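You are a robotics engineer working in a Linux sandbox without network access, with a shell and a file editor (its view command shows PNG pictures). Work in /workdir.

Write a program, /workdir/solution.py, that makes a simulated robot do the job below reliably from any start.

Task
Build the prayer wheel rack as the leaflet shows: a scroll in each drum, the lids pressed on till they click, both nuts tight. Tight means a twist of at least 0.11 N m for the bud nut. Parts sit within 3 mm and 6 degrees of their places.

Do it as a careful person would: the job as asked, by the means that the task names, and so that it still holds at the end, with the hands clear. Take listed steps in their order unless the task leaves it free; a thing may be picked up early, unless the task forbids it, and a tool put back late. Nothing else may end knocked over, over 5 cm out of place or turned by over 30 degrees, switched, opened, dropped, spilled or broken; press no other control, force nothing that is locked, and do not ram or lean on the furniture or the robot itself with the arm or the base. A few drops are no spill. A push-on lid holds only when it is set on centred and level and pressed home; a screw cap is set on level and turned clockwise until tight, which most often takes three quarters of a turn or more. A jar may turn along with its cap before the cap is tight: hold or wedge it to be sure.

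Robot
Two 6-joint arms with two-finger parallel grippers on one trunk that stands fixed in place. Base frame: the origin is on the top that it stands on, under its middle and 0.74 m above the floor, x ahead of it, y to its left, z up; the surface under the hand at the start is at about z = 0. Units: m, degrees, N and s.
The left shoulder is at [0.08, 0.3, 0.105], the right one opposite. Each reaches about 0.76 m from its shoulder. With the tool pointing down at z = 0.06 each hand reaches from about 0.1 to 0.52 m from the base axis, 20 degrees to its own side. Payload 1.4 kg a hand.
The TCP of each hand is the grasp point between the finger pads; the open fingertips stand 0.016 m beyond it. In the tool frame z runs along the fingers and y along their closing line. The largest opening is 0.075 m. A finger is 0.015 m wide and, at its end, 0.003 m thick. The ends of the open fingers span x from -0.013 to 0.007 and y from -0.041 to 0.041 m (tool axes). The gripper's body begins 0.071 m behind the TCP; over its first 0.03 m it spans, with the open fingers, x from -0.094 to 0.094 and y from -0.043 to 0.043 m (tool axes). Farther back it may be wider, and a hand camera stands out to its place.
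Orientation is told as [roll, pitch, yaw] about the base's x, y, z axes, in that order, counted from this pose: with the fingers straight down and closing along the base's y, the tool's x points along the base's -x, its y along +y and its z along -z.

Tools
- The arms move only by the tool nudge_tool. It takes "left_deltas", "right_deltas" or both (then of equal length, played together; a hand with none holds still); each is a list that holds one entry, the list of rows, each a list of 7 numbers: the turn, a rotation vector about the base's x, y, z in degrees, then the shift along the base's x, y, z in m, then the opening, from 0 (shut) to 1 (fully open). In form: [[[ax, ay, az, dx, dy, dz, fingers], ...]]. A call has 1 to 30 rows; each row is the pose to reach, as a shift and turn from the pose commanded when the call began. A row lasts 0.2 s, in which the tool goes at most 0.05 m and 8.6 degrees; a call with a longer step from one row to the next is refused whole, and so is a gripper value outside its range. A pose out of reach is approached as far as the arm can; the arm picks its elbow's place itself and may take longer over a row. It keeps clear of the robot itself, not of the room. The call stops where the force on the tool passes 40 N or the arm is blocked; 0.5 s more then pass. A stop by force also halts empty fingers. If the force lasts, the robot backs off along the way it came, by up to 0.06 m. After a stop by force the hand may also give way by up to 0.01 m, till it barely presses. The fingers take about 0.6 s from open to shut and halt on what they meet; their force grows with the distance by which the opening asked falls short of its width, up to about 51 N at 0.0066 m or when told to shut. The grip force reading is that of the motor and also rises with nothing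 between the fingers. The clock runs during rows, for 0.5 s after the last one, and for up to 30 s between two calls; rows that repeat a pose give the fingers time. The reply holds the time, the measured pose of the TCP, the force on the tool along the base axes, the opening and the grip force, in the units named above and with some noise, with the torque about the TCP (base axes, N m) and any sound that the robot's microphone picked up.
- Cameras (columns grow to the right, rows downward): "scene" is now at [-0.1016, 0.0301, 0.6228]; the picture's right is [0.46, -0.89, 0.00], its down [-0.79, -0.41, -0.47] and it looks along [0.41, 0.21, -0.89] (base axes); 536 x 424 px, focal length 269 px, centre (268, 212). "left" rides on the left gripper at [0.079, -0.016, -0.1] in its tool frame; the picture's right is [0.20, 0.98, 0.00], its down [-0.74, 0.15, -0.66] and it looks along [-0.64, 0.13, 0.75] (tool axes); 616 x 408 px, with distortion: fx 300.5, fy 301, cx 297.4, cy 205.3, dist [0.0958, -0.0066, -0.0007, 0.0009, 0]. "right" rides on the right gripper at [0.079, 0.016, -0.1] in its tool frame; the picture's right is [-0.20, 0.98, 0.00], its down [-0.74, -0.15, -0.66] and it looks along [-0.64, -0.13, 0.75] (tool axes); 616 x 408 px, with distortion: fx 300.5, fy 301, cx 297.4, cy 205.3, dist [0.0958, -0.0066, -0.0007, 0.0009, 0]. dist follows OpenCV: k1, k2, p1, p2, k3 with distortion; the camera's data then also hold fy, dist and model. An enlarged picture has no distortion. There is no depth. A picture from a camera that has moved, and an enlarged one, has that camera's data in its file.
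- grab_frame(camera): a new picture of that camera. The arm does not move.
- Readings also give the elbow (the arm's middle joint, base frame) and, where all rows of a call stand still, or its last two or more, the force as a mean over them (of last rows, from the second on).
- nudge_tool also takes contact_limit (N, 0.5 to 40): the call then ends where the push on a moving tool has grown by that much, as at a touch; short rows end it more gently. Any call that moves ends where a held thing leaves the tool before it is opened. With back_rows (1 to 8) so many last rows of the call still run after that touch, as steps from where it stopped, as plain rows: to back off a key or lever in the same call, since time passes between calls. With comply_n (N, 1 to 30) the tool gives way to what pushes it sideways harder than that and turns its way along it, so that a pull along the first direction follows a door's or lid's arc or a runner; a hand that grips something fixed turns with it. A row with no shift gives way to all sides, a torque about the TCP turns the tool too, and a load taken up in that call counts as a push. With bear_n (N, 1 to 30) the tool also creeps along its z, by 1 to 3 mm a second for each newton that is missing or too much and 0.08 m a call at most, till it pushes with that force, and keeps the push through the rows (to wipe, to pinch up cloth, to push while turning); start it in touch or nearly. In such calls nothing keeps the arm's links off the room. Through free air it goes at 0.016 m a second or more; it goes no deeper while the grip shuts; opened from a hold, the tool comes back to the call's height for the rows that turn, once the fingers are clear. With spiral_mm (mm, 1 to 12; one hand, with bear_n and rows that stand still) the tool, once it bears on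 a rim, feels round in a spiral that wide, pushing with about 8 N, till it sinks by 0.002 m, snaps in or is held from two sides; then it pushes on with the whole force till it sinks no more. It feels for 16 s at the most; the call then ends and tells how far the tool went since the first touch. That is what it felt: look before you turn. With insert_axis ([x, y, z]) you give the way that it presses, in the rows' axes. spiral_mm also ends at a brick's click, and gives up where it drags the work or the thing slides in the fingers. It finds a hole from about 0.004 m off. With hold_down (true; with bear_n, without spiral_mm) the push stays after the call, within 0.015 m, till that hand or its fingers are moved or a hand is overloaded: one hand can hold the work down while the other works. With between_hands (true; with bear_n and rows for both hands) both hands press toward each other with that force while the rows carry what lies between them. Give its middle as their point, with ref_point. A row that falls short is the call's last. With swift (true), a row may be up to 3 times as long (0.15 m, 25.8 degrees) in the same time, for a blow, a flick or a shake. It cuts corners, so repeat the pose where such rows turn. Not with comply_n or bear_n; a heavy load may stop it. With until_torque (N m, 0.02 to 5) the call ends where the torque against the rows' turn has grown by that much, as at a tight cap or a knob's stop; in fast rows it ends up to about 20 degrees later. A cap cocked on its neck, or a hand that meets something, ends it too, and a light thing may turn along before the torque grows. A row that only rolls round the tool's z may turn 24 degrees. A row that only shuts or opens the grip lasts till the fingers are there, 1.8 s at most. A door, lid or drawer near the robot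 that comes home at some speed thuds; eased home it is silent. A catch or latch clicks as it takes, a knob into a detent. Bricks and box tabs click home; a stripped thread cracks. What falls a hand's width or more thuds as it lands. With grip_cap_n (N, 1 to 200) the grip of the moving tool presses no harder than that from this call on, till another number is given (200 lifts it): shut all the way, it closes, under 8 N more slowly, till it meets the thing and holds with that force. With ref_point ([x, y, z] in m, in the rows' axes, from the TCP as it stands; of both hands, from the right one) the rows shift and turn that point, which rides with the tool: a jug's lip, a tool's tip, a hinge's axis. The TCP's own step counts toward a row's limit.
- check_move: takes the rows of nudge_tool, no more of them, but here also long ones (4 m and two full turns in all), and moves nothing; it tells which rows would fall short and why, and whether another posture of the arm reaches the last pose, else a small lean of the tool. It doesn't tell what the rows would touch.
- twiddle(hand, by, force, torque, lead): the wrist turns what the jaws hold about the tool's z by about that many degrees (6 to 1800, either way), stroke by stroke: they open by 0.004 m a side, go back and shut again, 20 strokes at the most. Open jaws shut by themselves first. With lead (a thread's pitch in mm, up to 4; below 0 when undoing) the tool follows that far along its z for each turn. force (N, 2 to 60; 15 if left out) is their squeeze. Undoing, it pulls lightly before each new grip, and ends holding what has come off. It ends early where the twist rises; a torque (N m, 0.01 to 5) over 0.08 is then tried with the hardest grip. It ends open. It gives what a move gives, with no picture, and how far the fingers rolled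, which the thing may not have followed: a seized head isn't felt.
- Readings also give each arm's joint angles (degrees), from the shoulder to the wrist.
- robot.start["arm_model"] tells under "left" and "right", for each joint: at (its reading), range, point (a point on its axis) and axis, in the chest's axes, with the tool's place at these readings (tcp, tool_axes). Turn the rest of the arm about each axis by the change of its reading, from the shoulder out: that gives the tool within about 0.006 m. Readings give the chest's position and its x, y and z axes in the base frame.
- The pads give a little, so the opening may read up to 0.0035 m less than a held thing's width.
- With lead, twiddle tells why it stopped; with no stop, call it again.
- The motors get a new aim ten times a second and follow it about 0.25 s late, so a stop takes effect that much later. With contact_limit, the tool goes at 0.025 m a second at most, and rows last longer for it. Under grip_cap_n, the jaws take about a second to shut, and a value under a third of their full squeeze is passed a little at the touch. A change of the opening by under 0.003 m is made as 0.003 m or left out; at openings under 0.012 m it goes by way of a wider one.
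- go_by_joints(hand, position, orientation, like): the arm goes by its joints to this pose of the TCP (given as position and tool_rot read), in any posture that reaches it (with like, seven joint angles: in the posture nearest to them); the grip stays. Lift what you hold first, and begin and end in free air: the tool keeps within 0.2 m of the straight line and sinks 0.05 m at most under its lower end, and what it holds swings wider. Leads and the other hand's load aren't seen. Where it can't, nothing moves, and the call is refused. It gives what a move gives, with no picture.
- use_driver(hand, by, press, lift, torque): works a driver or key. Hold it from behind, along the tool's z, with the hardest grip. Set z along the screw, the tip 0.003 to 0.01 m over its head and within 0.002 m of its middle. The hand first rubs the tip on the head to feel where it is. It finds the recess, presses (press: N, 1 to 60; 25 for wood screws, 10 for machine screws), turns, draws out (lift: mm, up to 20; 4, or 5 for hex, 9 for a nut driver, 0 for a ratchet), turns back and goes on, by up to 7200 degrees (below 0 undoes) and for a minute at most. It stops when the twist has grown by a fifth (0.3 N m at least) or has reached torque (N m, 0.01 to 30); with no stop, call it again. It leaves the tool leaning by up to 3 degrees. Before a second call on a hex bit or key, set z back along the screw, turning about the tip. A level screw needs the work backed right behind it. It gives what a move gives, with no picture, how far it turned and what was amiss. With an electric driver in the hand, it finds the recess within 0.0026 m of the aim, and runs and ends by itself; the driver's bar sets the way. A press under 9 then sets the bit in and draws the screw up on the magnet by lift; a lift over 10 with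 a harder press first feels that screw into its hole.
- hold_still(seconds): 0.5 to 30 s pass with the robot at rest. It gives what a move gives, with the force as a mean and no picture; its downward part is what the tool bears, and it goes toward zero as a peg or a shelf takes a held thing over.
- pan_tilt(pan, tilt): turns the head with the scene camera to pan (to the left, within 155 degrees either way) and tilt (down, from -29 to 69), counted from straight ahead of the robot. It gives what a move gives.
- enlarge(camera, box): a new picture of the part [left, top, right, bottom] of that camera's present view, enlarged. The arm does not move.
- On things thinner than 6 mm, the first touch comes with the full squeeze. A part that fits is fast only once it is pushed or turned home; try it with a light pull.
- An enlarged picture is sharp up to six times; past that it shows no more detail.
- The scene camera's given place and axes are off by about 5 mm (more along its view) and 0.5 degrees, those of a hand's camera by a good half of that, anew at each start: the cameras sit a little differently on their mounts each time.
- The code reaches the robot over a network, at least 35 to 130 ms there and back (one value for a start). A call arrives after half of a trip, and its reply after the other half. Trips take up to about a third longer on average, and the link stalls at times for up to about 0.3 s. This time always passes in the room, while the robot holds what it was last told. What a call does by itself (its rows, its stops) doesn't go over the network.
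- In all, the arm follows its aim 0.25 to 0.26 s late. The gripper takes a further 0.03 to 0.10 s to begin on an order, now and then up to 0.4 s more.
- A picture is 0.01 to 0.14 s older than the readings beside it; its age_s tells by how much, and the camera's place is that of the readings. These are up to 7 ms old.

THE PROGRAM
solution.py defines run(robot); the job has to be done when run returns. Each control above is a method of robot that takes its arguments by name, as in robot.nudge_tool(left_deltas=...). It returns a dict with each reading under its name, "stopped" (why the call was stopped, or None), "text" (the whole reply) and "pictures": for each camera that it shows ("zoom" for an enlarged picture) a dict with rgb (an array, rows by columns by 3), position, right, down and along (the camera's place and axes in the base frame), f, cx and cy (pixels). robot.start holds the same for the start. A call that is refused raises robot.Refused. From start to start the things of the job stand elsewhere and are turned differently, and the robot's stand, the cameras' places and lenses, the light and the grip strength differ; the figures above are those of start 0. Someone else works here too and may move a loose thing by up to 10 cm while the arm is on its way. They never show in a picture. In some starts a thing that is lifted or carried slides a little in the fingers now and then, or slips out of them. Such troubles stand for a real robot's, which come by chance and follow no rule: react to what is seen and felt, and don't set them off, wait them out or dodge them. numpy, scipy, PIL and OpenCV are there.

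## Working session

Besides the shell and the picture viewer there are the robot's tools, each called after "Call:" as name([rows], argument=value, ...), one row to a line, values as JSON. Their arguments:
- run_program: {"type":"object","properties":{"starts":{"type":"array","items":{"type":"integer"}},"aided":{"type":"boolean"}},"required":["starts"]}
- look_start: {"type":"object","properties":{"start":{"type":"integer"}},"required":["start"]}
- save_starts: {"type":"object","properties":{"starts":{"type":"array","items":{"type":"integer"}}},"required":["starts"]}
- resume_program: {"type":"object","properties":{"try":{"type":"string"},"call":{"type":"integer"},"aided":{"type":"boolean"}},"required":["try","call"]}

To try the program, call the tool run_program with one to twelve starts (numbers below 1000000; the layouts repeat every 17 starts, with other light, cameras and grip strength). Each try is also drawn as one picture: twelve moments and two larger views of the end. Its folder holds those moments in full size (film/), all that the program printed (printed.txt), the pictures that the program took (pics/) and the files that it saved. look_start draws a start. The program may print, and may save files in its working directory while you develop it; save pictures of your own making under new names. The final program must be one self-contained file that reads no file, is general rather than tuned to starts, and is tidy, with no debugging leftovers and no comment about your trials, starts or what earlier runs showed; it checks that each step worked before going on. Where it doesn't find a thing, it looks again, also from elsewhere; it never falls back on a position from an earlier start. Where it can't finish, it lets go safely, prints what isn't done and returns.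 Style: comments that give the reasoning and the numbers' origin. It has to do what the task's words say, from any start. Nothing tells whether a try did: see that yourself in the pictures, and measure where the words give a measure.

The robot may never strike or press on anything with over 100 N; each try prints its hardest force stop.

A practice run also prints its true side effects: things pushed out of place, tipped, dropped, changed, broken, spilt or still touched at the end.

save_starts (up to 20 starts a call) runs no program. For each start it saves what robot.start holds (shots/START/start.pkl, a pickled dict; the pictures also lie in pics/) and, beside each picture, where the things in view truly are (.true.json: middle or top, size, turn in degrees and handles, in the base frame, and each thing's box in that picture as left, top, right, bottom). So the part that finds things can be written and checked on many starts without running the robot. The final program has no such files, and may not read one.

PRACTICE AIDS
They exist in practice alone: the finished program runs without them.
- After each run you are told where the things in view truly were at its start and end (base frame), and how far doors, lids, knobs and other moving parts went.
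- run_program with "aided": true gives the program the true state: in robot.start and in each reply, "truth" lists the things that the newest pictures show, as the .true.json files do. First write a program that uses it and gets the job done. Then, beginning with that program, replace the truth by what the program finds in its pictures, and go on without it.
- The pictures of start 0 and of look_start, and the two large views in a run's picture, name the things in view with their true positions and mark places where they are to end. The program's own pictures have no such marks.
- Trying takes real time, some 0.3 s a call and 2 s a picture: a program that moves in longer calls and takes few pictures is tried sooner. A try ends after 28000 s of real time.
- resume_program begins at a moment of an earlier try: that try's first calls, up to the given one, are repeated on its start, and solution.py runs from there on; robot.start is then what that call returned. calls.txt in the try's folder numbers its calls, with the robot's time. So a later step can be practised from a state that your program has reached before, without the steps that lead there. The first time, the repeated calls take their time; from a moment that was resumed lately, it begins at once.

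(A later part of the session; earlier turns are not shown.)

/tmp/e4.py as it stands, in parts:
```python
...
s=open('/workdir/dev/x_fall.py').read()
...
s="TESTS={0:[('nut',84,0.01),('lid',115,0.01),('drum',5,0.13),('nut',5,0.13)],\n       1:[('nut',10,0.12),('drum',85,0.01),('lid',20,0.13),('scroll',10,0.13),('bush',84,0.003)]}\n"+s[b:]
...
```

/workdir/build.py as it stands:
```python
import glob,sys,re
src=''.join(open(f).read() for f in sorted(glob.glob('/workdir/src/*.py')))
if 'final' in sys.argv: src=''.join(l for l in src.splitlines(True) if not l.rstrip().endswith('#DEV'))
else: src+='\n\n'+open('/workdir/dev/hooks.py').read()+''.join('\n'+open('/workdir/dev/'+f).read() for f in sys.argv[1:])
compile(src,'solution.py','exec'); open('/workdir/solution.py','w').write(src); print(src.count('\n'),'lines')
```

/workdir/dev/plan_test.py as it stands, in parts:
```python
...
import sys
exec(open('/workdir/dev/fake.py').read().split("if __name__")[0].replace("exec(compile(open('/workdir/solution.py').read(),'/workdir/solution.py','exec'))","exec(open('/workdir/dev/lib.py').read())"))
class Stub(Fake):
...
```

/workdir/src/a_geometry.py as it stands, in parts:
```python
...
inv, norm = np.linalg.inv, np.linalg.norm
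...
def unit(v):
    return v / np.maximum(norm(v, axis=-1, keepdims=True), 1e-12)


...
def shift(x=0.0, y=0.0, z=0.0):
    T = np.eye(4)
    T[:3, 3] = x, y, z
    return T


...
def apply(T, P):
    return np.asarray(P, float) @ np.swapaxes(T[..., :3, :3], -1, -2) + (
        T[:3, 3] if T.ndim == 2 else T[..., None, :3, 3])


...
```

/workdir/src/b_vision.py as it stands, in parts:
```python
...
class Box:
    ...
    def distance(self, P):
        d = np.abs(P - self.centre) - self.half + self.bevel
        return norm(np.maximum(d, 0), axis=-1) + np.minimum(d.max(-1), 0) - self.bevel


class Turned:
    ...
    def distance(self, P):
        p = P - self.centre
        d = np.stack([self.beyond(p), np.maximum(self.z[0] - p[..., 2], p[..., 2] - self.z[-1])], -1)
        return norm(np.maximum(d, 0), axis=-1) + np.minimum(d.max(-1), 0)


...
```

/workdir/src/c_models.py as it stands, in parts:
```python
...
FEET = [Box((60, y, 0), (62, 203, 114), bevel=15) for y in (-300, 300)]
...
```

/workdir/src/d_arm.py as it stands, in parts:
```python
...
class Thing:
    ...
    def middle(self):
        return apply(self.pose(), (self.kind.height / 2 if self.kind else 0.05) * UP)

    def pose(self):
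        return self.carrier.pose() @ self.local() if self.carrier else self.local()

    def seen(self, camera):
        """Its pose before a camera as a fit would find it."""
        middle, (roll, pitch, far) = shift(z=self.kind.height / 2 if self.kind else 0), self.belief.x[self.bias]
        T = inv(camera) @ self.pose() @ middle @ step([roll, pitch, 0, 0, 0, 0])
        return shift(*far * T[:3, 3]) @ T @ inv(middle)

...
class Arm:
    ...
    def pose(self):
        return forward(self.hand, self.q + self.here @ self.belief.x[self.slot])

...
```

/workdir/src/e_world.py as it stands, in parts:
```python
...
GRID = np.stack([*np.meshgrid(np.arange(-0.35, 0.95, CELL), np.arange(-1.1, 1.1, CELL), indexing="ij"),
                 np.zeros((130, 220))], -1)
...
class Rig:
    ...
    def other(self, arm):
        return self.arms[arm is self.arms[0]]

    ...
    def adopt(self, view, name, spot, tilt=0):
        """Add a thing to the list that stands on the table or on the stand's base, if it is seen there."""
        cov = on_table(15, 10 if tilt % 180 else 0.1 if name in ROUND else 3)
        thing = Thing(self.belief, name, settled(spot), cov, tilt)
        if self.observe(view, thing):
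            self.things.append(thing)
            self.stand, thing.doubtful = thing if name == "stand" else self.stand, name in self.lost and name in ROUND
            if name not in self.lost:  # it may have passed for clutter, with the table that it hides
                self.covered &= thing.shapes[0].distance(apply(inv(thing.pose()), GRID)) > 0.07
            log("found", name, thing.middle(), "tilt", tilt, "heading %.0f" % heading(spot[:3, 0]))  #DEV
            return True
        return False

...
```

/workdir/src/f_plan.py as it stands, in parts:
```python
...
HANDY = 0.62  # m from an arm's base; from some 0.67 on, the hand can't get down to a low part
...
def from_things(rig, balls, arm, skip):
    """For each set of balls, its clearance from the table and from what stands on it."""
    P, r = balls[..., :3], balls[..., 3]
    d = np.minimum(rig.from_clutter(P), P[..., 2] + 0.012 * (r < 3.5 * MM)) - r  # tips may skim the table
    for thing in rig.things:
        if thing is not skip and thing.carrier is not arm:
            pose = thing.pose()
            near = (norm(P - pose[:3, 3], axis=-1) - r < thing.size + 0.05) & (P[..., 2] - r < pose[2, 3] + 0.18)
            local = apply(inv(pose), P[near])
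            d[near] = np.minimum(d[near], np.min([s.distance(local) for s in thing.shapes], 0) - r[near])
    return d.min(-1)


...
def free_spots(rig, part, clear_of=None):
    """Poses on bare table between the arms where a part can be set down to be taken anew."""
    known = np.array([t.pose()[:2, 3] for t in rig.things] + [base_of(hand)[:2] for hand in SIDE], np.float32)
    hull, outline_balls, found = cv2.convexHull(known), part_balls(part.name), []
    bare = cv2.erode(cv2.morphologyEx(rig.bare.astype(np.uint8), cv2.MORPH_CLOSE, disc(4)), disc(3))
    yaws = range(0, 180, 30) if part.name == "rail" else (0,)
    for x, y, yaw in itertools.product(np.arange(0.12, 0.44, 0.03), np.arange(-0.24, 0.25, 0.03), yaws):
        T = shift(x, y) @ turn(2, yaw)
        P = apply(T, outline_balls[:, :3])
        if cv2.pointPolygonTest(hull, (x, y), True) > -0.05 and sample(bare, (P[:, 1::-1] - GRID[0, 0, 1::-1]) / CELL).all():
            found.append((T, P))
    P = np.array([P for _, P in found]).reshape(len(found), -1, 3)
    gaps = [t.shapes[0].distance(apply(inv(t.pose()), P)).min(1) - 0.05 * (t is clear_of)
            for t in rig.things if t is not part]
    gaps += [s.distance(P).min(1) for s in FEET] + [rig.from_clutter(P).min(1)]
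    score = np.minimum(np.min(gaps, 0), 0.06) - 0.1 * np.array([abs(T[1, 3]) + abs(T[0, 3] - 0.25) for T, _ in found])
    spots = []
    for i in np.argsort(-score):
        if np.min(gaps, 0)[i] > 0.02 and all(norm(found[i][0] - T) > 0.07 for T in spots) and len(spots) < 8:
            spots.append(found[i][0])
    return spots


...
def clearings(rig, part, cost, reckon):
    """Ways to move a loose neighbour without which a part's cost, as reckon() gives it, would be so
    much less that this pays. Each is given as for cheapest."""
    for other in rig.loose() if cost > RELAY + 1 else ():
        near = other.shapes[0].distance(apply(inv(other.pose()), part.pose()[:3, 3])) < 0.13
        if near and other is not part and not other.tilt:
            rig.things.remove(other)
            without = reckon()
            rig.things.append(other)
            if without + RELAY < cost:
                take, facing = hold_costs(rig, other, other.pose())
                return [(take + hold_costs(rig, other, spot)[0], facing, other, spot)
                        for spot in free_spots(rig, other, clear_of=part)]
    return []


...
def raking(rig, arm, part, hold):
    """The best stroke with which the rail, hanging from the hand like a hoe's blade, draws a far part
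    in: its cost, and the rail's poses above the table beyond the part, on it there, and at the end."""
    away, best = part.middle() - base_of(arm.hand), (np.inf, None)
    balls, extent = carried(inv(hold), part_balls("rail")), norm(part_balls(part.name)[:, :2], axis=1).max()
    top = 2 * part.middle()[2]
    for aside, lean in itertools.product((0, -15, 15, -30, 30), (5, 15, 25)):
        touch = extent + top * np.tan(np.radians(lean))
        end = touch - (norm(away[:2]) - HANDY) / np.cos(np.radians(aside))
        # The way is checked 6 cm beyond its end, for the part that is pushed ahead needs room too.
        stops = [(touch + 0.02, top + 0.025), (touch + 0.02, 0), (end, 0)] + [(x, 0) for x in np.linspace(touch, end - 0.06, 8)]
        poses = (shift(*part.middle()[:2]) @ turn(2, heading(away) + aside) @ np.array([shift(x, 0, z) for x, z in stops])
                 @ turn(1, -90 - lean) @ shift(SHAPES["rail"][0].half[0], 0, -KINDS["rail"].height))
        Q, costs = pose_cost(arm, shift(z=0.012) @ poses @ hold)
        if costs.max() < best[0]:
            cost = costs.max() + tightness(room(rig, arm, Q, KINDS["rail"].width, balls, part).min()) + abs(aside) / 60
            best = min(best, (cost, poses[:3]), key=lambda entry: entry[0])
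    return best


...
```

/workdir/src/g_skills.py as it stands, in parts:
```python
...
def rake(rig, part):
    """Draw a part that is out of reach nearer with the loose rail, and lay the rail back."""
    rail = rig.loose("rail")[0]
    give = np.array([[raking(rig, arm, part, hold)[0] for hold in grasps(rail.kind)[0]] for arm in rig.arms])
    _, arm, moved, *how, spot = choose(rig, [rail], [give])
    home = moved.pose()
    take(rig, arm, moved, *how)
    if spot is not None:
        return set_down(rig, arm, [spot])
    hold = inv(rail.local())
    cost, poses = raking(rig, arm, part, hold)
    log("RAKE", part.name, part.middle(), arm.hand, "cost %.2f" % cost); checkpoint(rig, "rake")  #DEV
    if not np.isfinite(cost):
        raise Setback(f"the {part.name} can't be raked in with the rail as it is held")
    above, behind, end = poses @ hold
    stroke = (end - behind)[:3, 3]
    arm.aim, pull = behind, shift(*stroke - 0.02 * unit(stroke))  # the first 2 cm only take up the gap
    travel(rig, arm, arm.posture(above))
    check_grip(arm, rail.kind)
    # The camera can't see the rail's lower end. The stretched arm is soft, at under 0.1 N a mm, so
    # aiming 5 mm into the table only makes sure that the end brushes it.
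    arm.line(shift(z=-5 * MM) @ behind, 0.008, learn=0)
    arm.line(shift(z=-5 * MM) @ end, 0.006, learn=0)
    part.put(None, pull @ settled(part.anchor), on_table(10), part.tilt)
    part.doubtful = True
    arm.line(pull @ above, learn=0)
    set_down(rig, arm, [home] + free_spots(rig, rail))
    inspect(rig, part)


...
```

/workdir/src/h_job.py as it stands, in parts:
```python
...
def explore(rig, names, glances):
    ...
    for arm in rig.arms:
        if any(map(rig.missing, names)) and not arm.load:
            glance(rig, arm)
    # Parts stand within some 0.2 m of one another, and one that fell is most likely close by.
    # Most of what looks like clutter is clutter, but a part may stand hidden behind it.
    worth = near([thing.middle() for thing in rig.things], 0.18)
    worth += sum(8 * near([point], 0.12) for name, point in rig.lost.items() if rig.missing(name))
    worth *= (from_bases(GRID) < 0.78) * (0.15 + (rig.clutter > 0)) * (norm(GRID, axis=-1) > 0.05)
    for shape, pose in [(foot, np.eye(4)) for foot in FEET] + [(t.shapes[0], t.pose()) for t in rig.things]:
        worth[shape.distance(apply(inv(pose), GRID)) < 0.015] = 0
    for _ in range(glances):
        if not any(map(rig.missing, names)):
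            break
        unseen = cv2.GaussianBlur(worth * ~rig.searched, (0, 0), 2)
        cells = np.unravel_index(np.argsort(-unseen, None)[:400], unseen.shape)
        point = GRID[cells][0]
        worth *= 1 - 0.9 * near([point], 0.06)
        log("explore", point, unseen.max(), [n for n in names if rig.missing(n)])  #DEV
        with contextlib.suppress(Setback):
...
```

```bash
cd /workdir; cat src/b_vision.py | sed -n 1,330p
```

```text
# ---------------------------------------------------------------------------------------------
# Pictures, and shapes whose outlines are fitted to them
# ---------------------------------------------------------------------------------------------

FAR = 3.0
WOOD = np.array([0.26, 0.4])  # the table's colour in a camera of average cast


def sample(image, uv):
    """Bilinear samples of an image at an array of pixel positions."""
    flat = uv.reshape(-1, 2).astype(np.float32)
    if not len(flat):
        return np.zeros(uv.shape[:-1] + image.shape[2:])
    rows = np.pad(flat, ((0, -len(flat) % 1024), (0, 0))).reshape(-1, 1024, 2)
    out = cv2.remap(image, rows, None, cv2.INTER_LINEAR, borderMode=cv2.BORDER_REPLICATE)
    return out.reshape(-1, *image.shape[2:])[:len(flat)].reshape(uv.shape[:-1] + image.shape[2:])


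class View:
    """A picture with its lens, and maps (0 to 1) of where it shows which material."""

    def __init__(self, picture, cast=(0, 0)):
        self.picture = picture  #DEV
        self.rgb = cv2.GaussianBlur(picture["rgb"].astype(np.float32), (0, 0), 0.6)
        self.size = np.array(self.rgb.shape[1::-1])
        self.f = np.array([picture["f"], picture.get("fy", picture["f"])])
        self.centre = np.array([picture["cx"], picture["cy"]]) - 0.5  # as an index, not a corner
        self.dist = np.array(picture.get("dist", np.zeros(5)), float)
        self.told = shift(*picture["position"])
        axes = np.array([picture["right"], picture["down"], picture["along"]]).T
        self.told[:3, :3] = Rotation.from_matrix(axes).as_matrix()
        # Ratios of the channels don't depend on the brightness. With u = log R/G, v = log G/B, less
        # the camera's cast, the table is at WOOD, grey and white are near (0.05, 0.05), brass and
        # paper at v > 0.9, copper at u > 0.6, and lacquer, even with a sheen, at u > v + 0.2.
        self.hue = (-np.diff(np.log(self.rgb + 4)) - cast).astype(np.float32)
        u, v = self.hue[..., 0], self.hue[..., 1]
        gold = ramp(v, 0.55, 0.9)
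        self.warmth, self.robot = u + v, np.full_like(u, FAR)  # how near the robot's body is
        self.maps = {"gold": gold,
                     "copper": np.maximum(gold, ramp(u, 0.4, 0.62) * ramp(v, 0.25, 0.45)),
                     "red": ramp(u - v, 0.03, 0.22) * ramp(u, 0.08, 0.18),
                     "black": ramp(self.rgb[..., 0], 110, 70) * ramp(u + v, 0.75, 0.5),
                     "wall": ramp(u + v, 0.42, 0.34) * ramp(u, -0.08, 0),
                     "wood": ((np.abs(u - 0.28) < 0.17) & (np.abs(v - 0.42) < 0.2)).astype(np.float32)}

    def project(self, P):
        """Pixels of points given in the camera's axes."""
        depth = np.maximum(P[..., 2], 1e-3)
        x, y = P[..., 0] / depth, P[..., 1] / depth
        k1, k2, p1, p2, _ = self.dist
        r2 = np.minimum(x * x + y * y, 4)
        k = 1 + r2 * (k1 + k2 * r2)
        return np.stack([x * k + 2 * p1 * x * y + p2 * (r2 + 2 * x * x),
                         y * k + p1 * (r2 + 2 * y * y) + 2 * p2 * x * y], -1) * self.f + self.centre

    def on_level(self, camera, uv, z):
        """Where the ray of a pixel meets the level z, or None."""
        plain = np.reshape((uv - self.centre) / self.f, (1, 1, 2))
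        ray = camera[:3, :3] @ np.r_[cv2.undistortPoints(plain, np.eye(3), self.dist).ravel(), 1]
        return camera[:3, 3] + ray * (z - camera[2, 3]) / ray[2] if ray[2] < -0.1 else None

    def inside(self, uv, margin=2):
        return ((uv > margin) & (uv < self.size - 1 - margin)).all(-1)

    def shows(self, uv, depth):
        return self.inside(uv) & (sample(self.robot, uv) > depth) & (depth > 0.02)


# Each shape gives its outline as seen from an eye (points, and the outward normals of the planes
# of sight through them), and tells which points it hides from that eye. Shapes are given in mm.

class Box:
    def __init__(self, centre, size, colour="red", bevel=0):
        self.centre, self.half = np.multiply(centre, MM), np.multiply(size, MM / 2)
        self.colour, self.bevel = colour, bevel * MM

    def outline(self, eye):
        e, core, P, N = eye - self.centre, self.half - self.bevel, [], []
        for k, a, b in itertools.product(range(3), (-1, 1), (-1, 1)):
            i, j = (k + 1) % 3, (k + 2) % 3
            if (e[i] * a > self.half[i]) != (e[j] * b > self.half[j]):
                count = max(2, round(self.half[k] / (2.5 * MM)))
                Q = np.zeros((count, 3))
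                Q[:, k] = ((np.arange(count) + 0.5) / count * 2 - 1) * (core[k] - MM)
                Q[:, i], Q[:, j] = a * core[i], b * core[j]
                n = unit(np.cross(np.eye(3)[k], Q - e))
                N.append(n * np.sign(n[:, i] * a + n[:, j] * b)[:, None])
                P.append(self.centre + Q + self.bevel * N[-1])
        return np.vstack(P + [np.zeros((0, 3))]), np.vstack(N + [np.zeros((0, 3))])

    def hides(self, eye, P, grow):
        d = eye - P + 1e-12
        a, b = (self.centre - self.half - grow - P) / d, (self.centre + self.half + grow - P) / d
        near, far = np.minimum(a, b).max(1), np.maximum(a, b).min(1)
        return (far > near) & (far > 0) & (near < 1)

    def distance(self, P):
        d = np.abs(P - self.centre) - self.half + self.bevel
        return norm(np.maximum(d, 0), axis=-1) + np.minimum(d.max(-1), 0) - self.bevel


class Turned:
    """A convex body of revolution; the profile lists (radius, height) from the bottom up. One can
    look into it from above through its bore. Its outline has a point every pitch."""

    def __init__(self, profile, colour, x=0, pitch=2, bore=0):
        self.r, self.z, self.bore = *np.transpose(profile) * MM, bore * MM
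        self.centre, self.colour, self.pitch = np.array([x * MM, 0, 0]), colour, pitch * MM

    def outline(self, eye):
        e, r, z = eye - self.centre, self.r, self.z
        # Each face (bottom, the bands, top) is seen up to some angle round from the eye's side.
        # A band ends there in a straight edge; a corner ring shows between two such angles.
        n = np.vstack([[0, -1], unit(np.c_[np.diff(z), -np.diff(r)]), [0, 1]])
        cosine = (n[:, 0] * np.r_[r[0], r] - n[:, 1] * (e[2] - np.r_[z[0], z])) / np.maximum(
            n[:, 0] * norm(e[:2]), 1e-9)
        end, rows = np.arccos(np.clip(cosine, -1, 1)), []  # angle, radius, height, tangent
        for k in range(len(r)):
            count = round(abs(end[k + 1] - end[k]) * r[k] / self.pitch)
            rows += [(end[k] + (end[k + 1] - end[k]) * (i + 0.5) / count, r[k], z[k], 0, 1, 0)
                     for i in range(count)]
            if k + 1 < len(r) and abs(cosine[k + 1]) < 1:
                dr, dz = r[k + 1] - r[k], z[k + 1] - z[k]
                count = round(np.hypot(dr, dz) / self.pitch)
                rows += [(end[k + 1], r[k] + dr * (i + 0.5) / count, z[k] + dz * (i + 0.5) / count,
                          dr, 0, dz) for i in range(count)]
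        rows = np.reshape(rows, (-1, 6))
        rows = np.vstack([rows, rows * [-1, 1, 1, 1, 1, 1]])
        a = np.arctan2(e[1], e[0]) + rows[:, 0]
        out = np.c_[np.cos(a), np.sin(a), 0 * a]
        Q = rows[:, 1:2] * out + rows[:, 2:3] * UP
        N = unit(np.cross(rows[:, 3:4] * out + rows[:, 4:5] * np.cross(UP, out) + rows[:, 5:] * UP, Q - e))
        return self.centre + Q, N * np.sign(((Q - z.mean() * UP) * N).sum(1))[:, None]

    def beyond(self, p):
        """How far points, counted from its centre, lie outside the profile (negative inside)."""
        return np.hypot(p[..., 0], p[..., 1]) - np.interp(p[..., 2], self.z, self.r)

    def hides(self, eye, P, grow):
        p, d = P - self.centre, eye - P + 1e-12
        a, b = (d[:, :2] ** 2).sum(1), (p[:, :2] * d[:, :2]).sum(1)
        root = np.sqrt(np.maximum(b * b - a * ((p[:, :2] ** 2).sum(1) - (self.r.max() + grow) ** 2), 0))
        low, high = (self.z[0] - grow - p[:, 2]) / d[:, 2], (self.z[-1] + grow - p[:, 2]) / d[:, 2]
        near = np.maximum(np.maximum((-b - root) / a, np.minimum(low, high)), 0)
        far = np.minimum(np.minimum((-b + root) / a, np.maximum(low, high)), 1)
        t = near[:, None] + (far - near)[:, None] * np.linspace(0.03, 0.97, 7)
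        rays = p[:, None] + t[..., None] * d[:, None]
        solid = (self.beyond(rays) < grow) & (norm(rays[..., :2], axis=-1) > self.bore - grow)
        return (far > near) & solid.any(1)

    def distance(self, P):
        p = P - self.centre
        d = np.stack([self.beyond(p), np.maximum(self.z[0] - p[..., 2], p[..., 2] - self.z[-1])], -1)
        return norm(np.maximum(d, 0), axis=-1) + np.minimum(d.max(-1), 0)


class Ring:
    """A circle that shows as a plain edge from above (facing 1) or from below (facing -1)."""
    colour = "plain"

    def __init__(self, r, z, x=0, facing=1):
        self.r, self.centre, self.facing = r * MM, np.array([x, 0, z]) * MM, facing

    def outline(self, eye):
        count = max(12, round(np.pi * self.r / MM)) * int((eye - self.centre)[2] * self.facing > 0)
        a = np.linspace(0, 2 * np.pi, count, endpoint=False)
        out = np.c_[np.cos(a), np.sin(a), 0 * a]
        Q = self.centre + self.r * out
        N = unit(np.cross(np.cross(UP, out), Q - eye))
        return Q, N * np.sign((N * out).sum(1))[:, None]

    def hides(self, eye, P, grow):
        return np.zeros(len(P), bool)

    def distance(self, P):
        return np.ones(P.shape[:-1])


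class Wedge:
    """A length of one finger between two sections, each (z, x back, x front, y inside, y outside)."""

    def __init__(self, sections, width, side, colour):
        self.corners = np.array([[(back, inner, z), (front, inner, z), (front, outer, z), (back, outer, z)]
                                 for z, back, front, inner, outer in sections]) * MM
        self.corners[..., 1] = side * (self.corners[..., 1] + width / 2)
        a, b = self.corners
        self.middle, self.colour = self.corners.mean((0, 1)), colour
        normals = np.vstack([unit(np.cross(np.roll(a, -1, 0) - a, b - a)), UP, UP])
        points = np.vstack([a, a[0], b[0]])
        self.normals = normals * np.sign(((points - self.middle) * normals).sum(1))[:, None]
        self.levels = (self.normals * points).sum(1)

    def outline(self, eye):
        seen, (a, b) = self.normals @ eye > self.levels, self.corners
        lines = [(a[k], b[k]) for k in range(4) if seen[k] != seen[k - 1 if k else 3]]
        lines += [(a[k], a[(k + 1) % 4]) for k in range(4) if seen[k] != seen[4] and a[0, 2] > 0.015]
        P, N = [np.zeros((0, 3))], [np.zeros((0, 3))]
        for start, end in lines:
            count = max(2, round(norm(end - start) / (1.5 * MM)))
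            P.append(start + (end - start) * ((np.arange(count) + 0.5) / count)[:, None])
            n = unit(np.cross(end - start, P[-1] - eye))
            N.append(n * np.sign(((P[-1] - self.middle) * n).sum(1))[:, None])
        return np.vstack(P), np.vstack(N)

    def hides(self, eye, P, grow):
        rate = (eye - P) @ self.normals.T + 1e-12
        t = (self.levels + grow - P @ self.normals.T) / rate
        near, far = np.where(rate < 0, t, 0).max(1), np.where(rate > 0, t, 1).min(1)
        return far > np.maximum(near, 0)


def outline(shapes, T, others=()):
    """Visible outline points, normals and materials of a model that stands at T before the camera.
    others lists what may hide it, as (pose before the camera, shapes)."""
    eye = inv(T)[:3, 3]
    pieces = [(i, *shape.outline(eye)) for i, shape in enumerate(shapes) if shape.colour]
    P, N = np.vstack([p[1] for p in pieces]), np.vstack([p[2] for p in pieces])
    owner = np.concatenate([np.full(len(p[1]), p[0]) for p in pieces])
    C = np.array([shapes[i].colour for i in owner], str)
    before, keep = P + unit(eye - P) * 2 * MM, np.ones(len(P), bool)
    behind = P + 0.5 * (P - eye) + 1.2 * MM * N  # an edge doesn't show against its own material
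    for i, shape in enumerate(shapes):
        alike = (C == shape.colour) & (shape.colour in ("red", "copper", "gold"))
        keep &= (owner == i) | ~shape.hides(eye, np.where(alike[:, None], behind, before), 0.2 * MM)
    for pose, screen in others:
        far_eye, far_points = inv(pose)[:3, 3], apply(inv(pose) @ T, before)
        for shape in screen:
            keep &= ~shape.hides(far_eye, far_points, 0.6 * MM)
    return P[keep], N[keep], C[keep]


def in_pixels(view, T, P, N):
    """Outline points in the picture: pixels, normals, pixels per step of the model, and if in view."""
    points, normals, tiny = apply(T, P), N @ T[:3, :3].T, 1e-5
    uv = view.project(points)
    along = unit(view.project(points + tiny * np.cross(normals, unit(points))) - uv)
    n = np.c_[along[:, 1], -along[:, 0]]
    rate = ((view.project(points + tiny * normals) - uv) * n).sum(1)[:, None] / tiny
    return uv, n * np.sign(rate), np.c_[np.cross(P, N), N] * np.abs(rate), view.shows(uv, points[:, 2])


def search(view, shapes, T, cov, others=(), seed=0, rounds=6, count=400):
    """Coarse pose (model to camera): an annealed random search, within the covariance cov, for the
    outline that has the model's material on its inner side and not on its outer side."""
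    rng, root, colour = np.random.default_rng(seed), np.linalg.cholesky(cov), shapes[0].colour
    X = np.zeros((1, 6))
    for level in range(rounds):
        best, width = T @ step(root @ X[0]), 0.5 ** level
        P, N, C = outline(shapes, best, others if level > 1 else ())
        pick = np.flatnonzero(C == colour)
        pick = pick[::max(1, len(pick) // 120)]
        uv, n, J, shown = in_pixels(view, best, P[pick], N[pick])
        if shown.sum() < 5:
            break
        doubt = np.sqrt(np.median(((J[shown] @ root) ** 2).sum(1))) * width
        blur = max(1.0, min(0.3 * doubt, 0.2 * np.ptp(uv[shown], axis=0).min()))
        if doubt < 0.7:
            break
        image = cv2.GaussianBlur(view.maps[colour], (0, 0), 0.7 * blur)
        X = np.vstack([X, X[rng.integers(len(X), size=count)] + rng.normal(size=(count, 6)) * width])
        D = X @ root.T
        R = T[:3, :3] @ Rotation.from_rotvec(D[:, :3]).as_matrix()
        U = view.project(P[pick] @ R.transpose(0, 2, 1) + apply(T, D[:, 3:])[:, None])
        contrast = (sample(image, U - 1.3 * blur * n) - sample(image, U + 1.3 * blur * n)) * view.inside(U, 0)
        score = contrast.sum(1) / max(shown.sum(), 0.3 * len(pick)) - 0.004 * (X ** 2).sum(1)
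        X = X[np.argsort(-score)[:count // (20 if level < rounds // 2 else 60)]]
    return T @ step(root @ X[0])


def edges(view, uv, n, C, reach):
    """The four likeliest edges along each normal: their offsets in pixels and their weights."""
    d = np.arange(-reach - 3, reach + 3.01, 0.5)
    line, across = uv[:, None] + d[:, None] * n[:, None], np.c_[-n[:, 1], n[:, 0]][:, None]
    rgb = sum(sample(view.rgb, line + k * across) for k in (-1.2, 0, 1.2)) / 3
    change, light = norm(rgb[:, 8:-4] - rgb[:, 4:-8], axis=2), rgb.mean(2) + 25
    inner, outer, fits = light[:, 2:-10], light[:, 10:-2], np.ones(change.shape)
    contrast, warmth = change / np.sqrt(inner * outer), sample(view.warmth, line)
    warmer = warmth[:, 2:-10] - warmth[:, 10:-2]
    for colour in set(C):
        k = C == colour
        if colour in view.maps:  # that material inside, and best another one outside
            m = sample(view.maps[colour], line[k])
            fits[k] = 0.25 * m[:, 1:-11] + 0.75 * np.clip(m[:, 1:-11] - m[:, 11:-1], -0.3, 1)
        if colour in ("gold", "copper"):  # where metal mirrors something pale, it is still the warmer side
            fits[k] = np.maximum(fits[k], 0.5 * ramp(warmer[k], 0.15, 0.45))
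        if colour == "copper":  # the drum's print pales at its very edge, so copper close by will do
            fits[k] = np.maximum(fits[k], 0.4 * (1 - m[:, 11:-1]) * m.max(1).mean())
        if colour == "steel":  # greyer than what lies behind it
            fits[k] = ramp(warmer[k], 0.02, -0.12)
    weight = np.maximum(fits, 0) * contrast / (contrast + 0.12) * view.inside(line[:, 6:-6], 1)
    before, here, after = change[:, :-2], change[:, 1:-1], change[:, 2:]
    weight = weight[:, 1:-1] * ((here >= before) & (here > after))
    offset = d[7:-7] + 0.25 * (before - after) / np.minimum(before - 2 * here + after, -1e-6)
    offset += (0.4 * (outer - inner) / (outer + inner))[:, 1:-1]  # blur lets the light side grow
    best = np.argsort(-weight, 1)[:, :4]
    return np.take_along_axis(offset, best, 1), np.take_along_axis(weight, best, 1)


def fit(view, shapes, T, prior, cov, others=()):
    """Fine pose from the edges near the outline at T, weighed against the pose prior (covariance
    cov). Returns the pose, its covariance, the share of the outline found and its point count."""
    # A seventh unknown lets blur and shading swell the whole outline by some 0.3 pixels, which
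    # would otherwise pass for nearness. In close views the model's own error outweighs the pixel.
    W, reaches = np.pad(inv(cov), (0, 1)) + np.diag([0] * 6 + [0.3 ** -2]), [7, 4, 3]
    fuzz = np.clip(0.25 * MM * view.f[0] / norm(T[:3, 3]), 1, 2.5)
    for _ in range(9):
        reach = fuzz * reaches[0]
        P, N, C = outline(shapes, T, others)
        uv, n, J, shown = in_pixels(view, T, P, N)
        if shown.sum() < 8:
            return T, cov, 0.0, 0
        offset, weight = edges(view, uv[shown], n[shown], C[shown], reach)
        J, x, off_prior = np.c_[J, C != "plain"][shown], np.zeros(7), np.r_[gap(prior, T), 0]
        for sigma in np.geomspace(0.45 * reach, 0.16 * reach, 6):
            w = weight * np.exp(-0.5 * ((offset - (J @ x)[:, None]) / sigma) ** 2)
            w /= w.sum(1, keepdims=True) + 0.08
            found = w.sum(1)
            # Neighbouring points err alike, so each counts as twice as noisy as it is.
            H = J.T @ (J * found[:, None]) / (2 * sigma) ** 2 + W
            x = np.linalg.solve(H, J.T @ (w * offset).sum(1) / (2 * sigma) ** 2 - W @ off_prior)
        T = T @ step(x[:6])
        if np.abs(J[:, :6] @ x[:6]).max() < 0.3 * reach:  # settled at this reach
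            reaches.pop(0)
            if not reaches:
                break
    fit.last = dict(P=P[shown], M=N[shown], C=C[shown], J=J, w=found, swell=x[6], sigma=sigma, res=(w * offset).sum(1) / np.maximum(found, 1e-9) - J @ x)  #DEV
    return T, inv(H)[:6, :6], found.mean(), len(found)
```

```bash
cd /workdir; grep -E "thing " runs/030_start178/log.txt | cut -c1-100; grep -E "set down|PLAN" runs/030_start178/log.txt | cut -c1-200; ls runs/030_start178/fits | grep jpg | tail -22 | tr '\n' ' '; python - <<'E'
import cv2,numpy as np
ims=[cv2.imread(f'runs/030_start178/fits/{n:04d}.jpg') for n in (189,234)]
cv2.imwrite('/tmp/o.png',np.hstack(ims))
E
```

```text
  99   83.5 thing drum [ 0.1775 -0.0628 -0.    ] 0.0 NoneType
  99   83.5 thing scroll [ 0.027  -0.1437  0.    ] 0.0 NoneType
  99   83.5 thing lid [ 0.2567  0.1085 -0.    ] 0.0 NoneType
  99   83.5 thing nut [ 0.2689 -0.1153  0.    ] 0.0 NoneType
  99   83.5 thing bush [ 0.4282 -0.1096 -0.    ] 0.0 NoneType
  99   83.5 thing bush [ 0.4033 -0.0252 -0.    ] 0.0 NoneType
  99   83.5 thing stand [ 0.4382 -0.2397  0.0001] 130.7 NoneType
  99   83.5 thing rail [ 0.2715 -0.3907  0.    ] 9.3 NoneType
  99   83.5 thing drum [-0.0733 -0.0847  0.    ] 0.0 NoneType
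  99   83.5 thing drum [ 0.6629 -0.6754  0.    ] -0.0 NoneType
  99   83.5 thing scroll [ 0.5096 -0.4871  0.    ] -0.0 NoneType
  99   83.5 thing scroll [ 0.58  -0.443  0.   ] -0.0 NoneType
  99   83.5 thing lid [ 0.6804 -0.5497 -0.    ] -0.0 NoneType
  99   83.5 thing lid [ 0.6496 -0.317  -0.    ] -0.0 NoneType
  99   83.5 thing nut [ 0.4156 -0.4314  0.    ] 0.0 NoneType
  99   83.5 thing bush [ 0.5013 -0.4228 -0.    ] 0.0 NoneType
  99   83.5 PLAN rail [ 0.2715 -0.3907  0.    ] right grasp 12 facing 0 lean 0 cost 1.16 None
 134  132.2 set down rail [0.1198 0.0583 0.0102] off [-0.23 -1.65  2.72] tilt 0 rest 0 cost 0.17
 156  155.7 PLAN rail [0.1191 0.0581 0.    ] right grasp 11 facing 0 lean 0 cost 1.87 None
 193  208.6 set down rail [ 0.2352 -0.0015  0.0318] off [-4.91 -1.45 24.28] tilt 0 rest 0 cost 0.28
 238  250.2 set down rail [0.1213 0.0607 0.0096] off [1.23 0.65 2.1 ] tilt 0 rest 0 cost 0.35
0062.jpg 0066.jpg 0070.jpg 0081.jpg 0085.jpg 0089.jpg 0103.jpg 0106.jpg 0109.jpg 0113.jpg 0130.jpg 0138.jpg 0153.jpg 0162.jpg 0165.jpg 0168.jpg 0172.jpg 0189.jpg 0202.jpg 0210.jpg 0234.jpg 0242.jpg 
```

View /tmp/o.png

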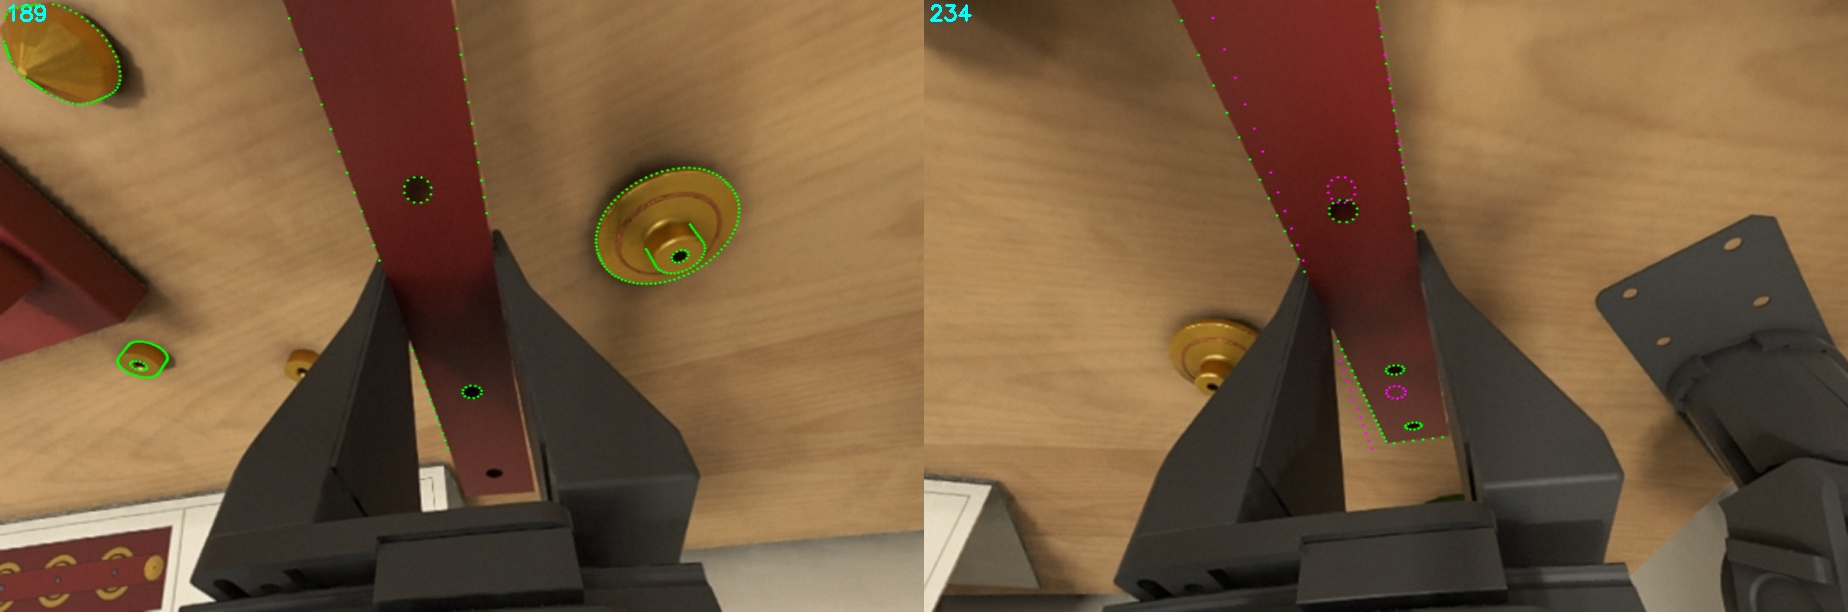

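```bash
cd /workdir; grep -n "shapes\[0\].distance\|shape.distance\|s.distance" src/*.py | cut -c1-190; python - <<'E'
import sys; sys.path.insert(0,'/workdir/dev'); from ed import *
sub('d_arm','''    def seen(self, camera):''','''    def distance(self, P):
        """How far points lie outside it."""
        local = apply(inv(self.pose()), P)
        return np.min([shape.distance(local) for shape in self.shapes], 0)

    def seen(self, camera):''')
sub('f_plan','''            local = apply(inv(pose), P[near])
            d[near] = np.minimum(d[near], np.min([s.distance(local) for s in thing.shapes], 0) - r[near])
''','''            d[near] = np.minimum(d[near], thing.distance(P[near]) - r[near])
''')
sub('f_plan','''    gaps = [t.shapes[0].distance(apply(inv(t.pose()), P)).min(1) - 0.05 * (t is clear_of)
            for t in rig.things if t is not part]
''','''    gaps = [t.distance(P).min(1) - 0.05 * (t is clear_of) for t in rig.things if t is not part]
''')
sub('f_plan','''        near = other.shapes[0].distance(apply(inv(other.pose()), part.pose()[:3, 3])) < 0.13
        if near and other is not part and not other.tilt:''','''        if other is not part and not other.tilt and other.distance(part.middle()) < 0.13:''')
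sub('e_world','''thing.shapes[0].distance(apply(inv(thing.pose()), GRID)) > 0.07''','''thing.distance(GRID) > 0.07''')
sub('h_job','''    for shape, pose in [(foot, np.eye(4)) for foot in FEET] + [(t.shapes[0], t.pose()) for t in rig.things]:
        worth[shape.distance(apply(inv(pose), GRID)) < 0.015] = 0
''','''    for body in FEET + rig.things:
        worth[body.distance(GRID) < 0.015] = 0
''')
sub('f_plan','''        end = touch - (norm(away[:2]) - HANDY) / np.cos(np.radians(aside))
''','''        end = touch - 0.02 - (norm(away[:2]) - HANDY) / np.cos(np.radians(aside))  # the rail gives by 2 cm
''')
sub('g_skills','''shift(*stroke - 0.02 * unit(stroke))  # the first 2 cm only take up the gap''','''shift(*stroke - 0.04 * unit(stroke))  # the first 4 cm only take up gap and give''')
E
python build.py; export OMP_NUM_THREADS=1; time (seq 0 16 | xargs -P2 -I{} python dev/plan_test.py {} 2 2>&1 | cut -c1-200)
```

```text
src/e_world.py:241:                self.covered &= thing.shapes[0].distance(apply(inv(thing.pose()), GRID)) > 0.07
src/f_plan.py:48:            d[near] = np.minimum(d[near], np.min([s.distance(local) for s in thing.shapes], 0) - r[near])
src/f_plan.py:198:    gaps = [t.shapes[0].distance(apply(inv(t.pose()), P)).min(1) - 0.05 * (t is clear_of)
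src/f_plan.py:200:    gaps += [s.distance(P).min(1) for s in FEET] + [rig.from_clutter(P).min(1)]
src/f_plan.py:233:        near = other.shapes[0].distance(apply(inv(other.pose()), part.pose()[:3, 3])) < 0.13
src/g_skills.py:8:    """Find a thing in a view. A small part's distance shows only in its size, so it is enlarged."""
src/g_skills.py:205:    """Stand the held nut on the rail for a moment. That tells its distance from the camera, which
src/h_job.py:34:        worth[shape.distance(apply(inv(pose), GRID)) < 0.015] = 0
2510 lines
0 2 done 15 clock 358 real 31 
1 2 done 15 clock 381 real 42 
2 2 done 15 clock 353 real 35 
3 2 done 15 clock 344 real 31 
4 2 done 15 clock 368 real 36 
5 2 done 15 clock 357 real 33 
6 2 done 15 clock 355 real 30 
7 2 done 15 clock 401 real 40 
8 2 done 15 clock 343 real 30 
9 2 done 15 clock 383 real 34 
10 2 done 15 clock 386 real 38 
11 2 done 15 clock 387 real 35 
12 2 done 15 clock 353 real 32 
13 2 done 15 clock 351 real 31 
14 2 done 15 clock 367 real 36 
15 2 done 15 clock 347 real 34 
16 2 done 15 clock 381 real 33 
real	5m4.234s
user	8m59.401s
sys	0m14.188s
```

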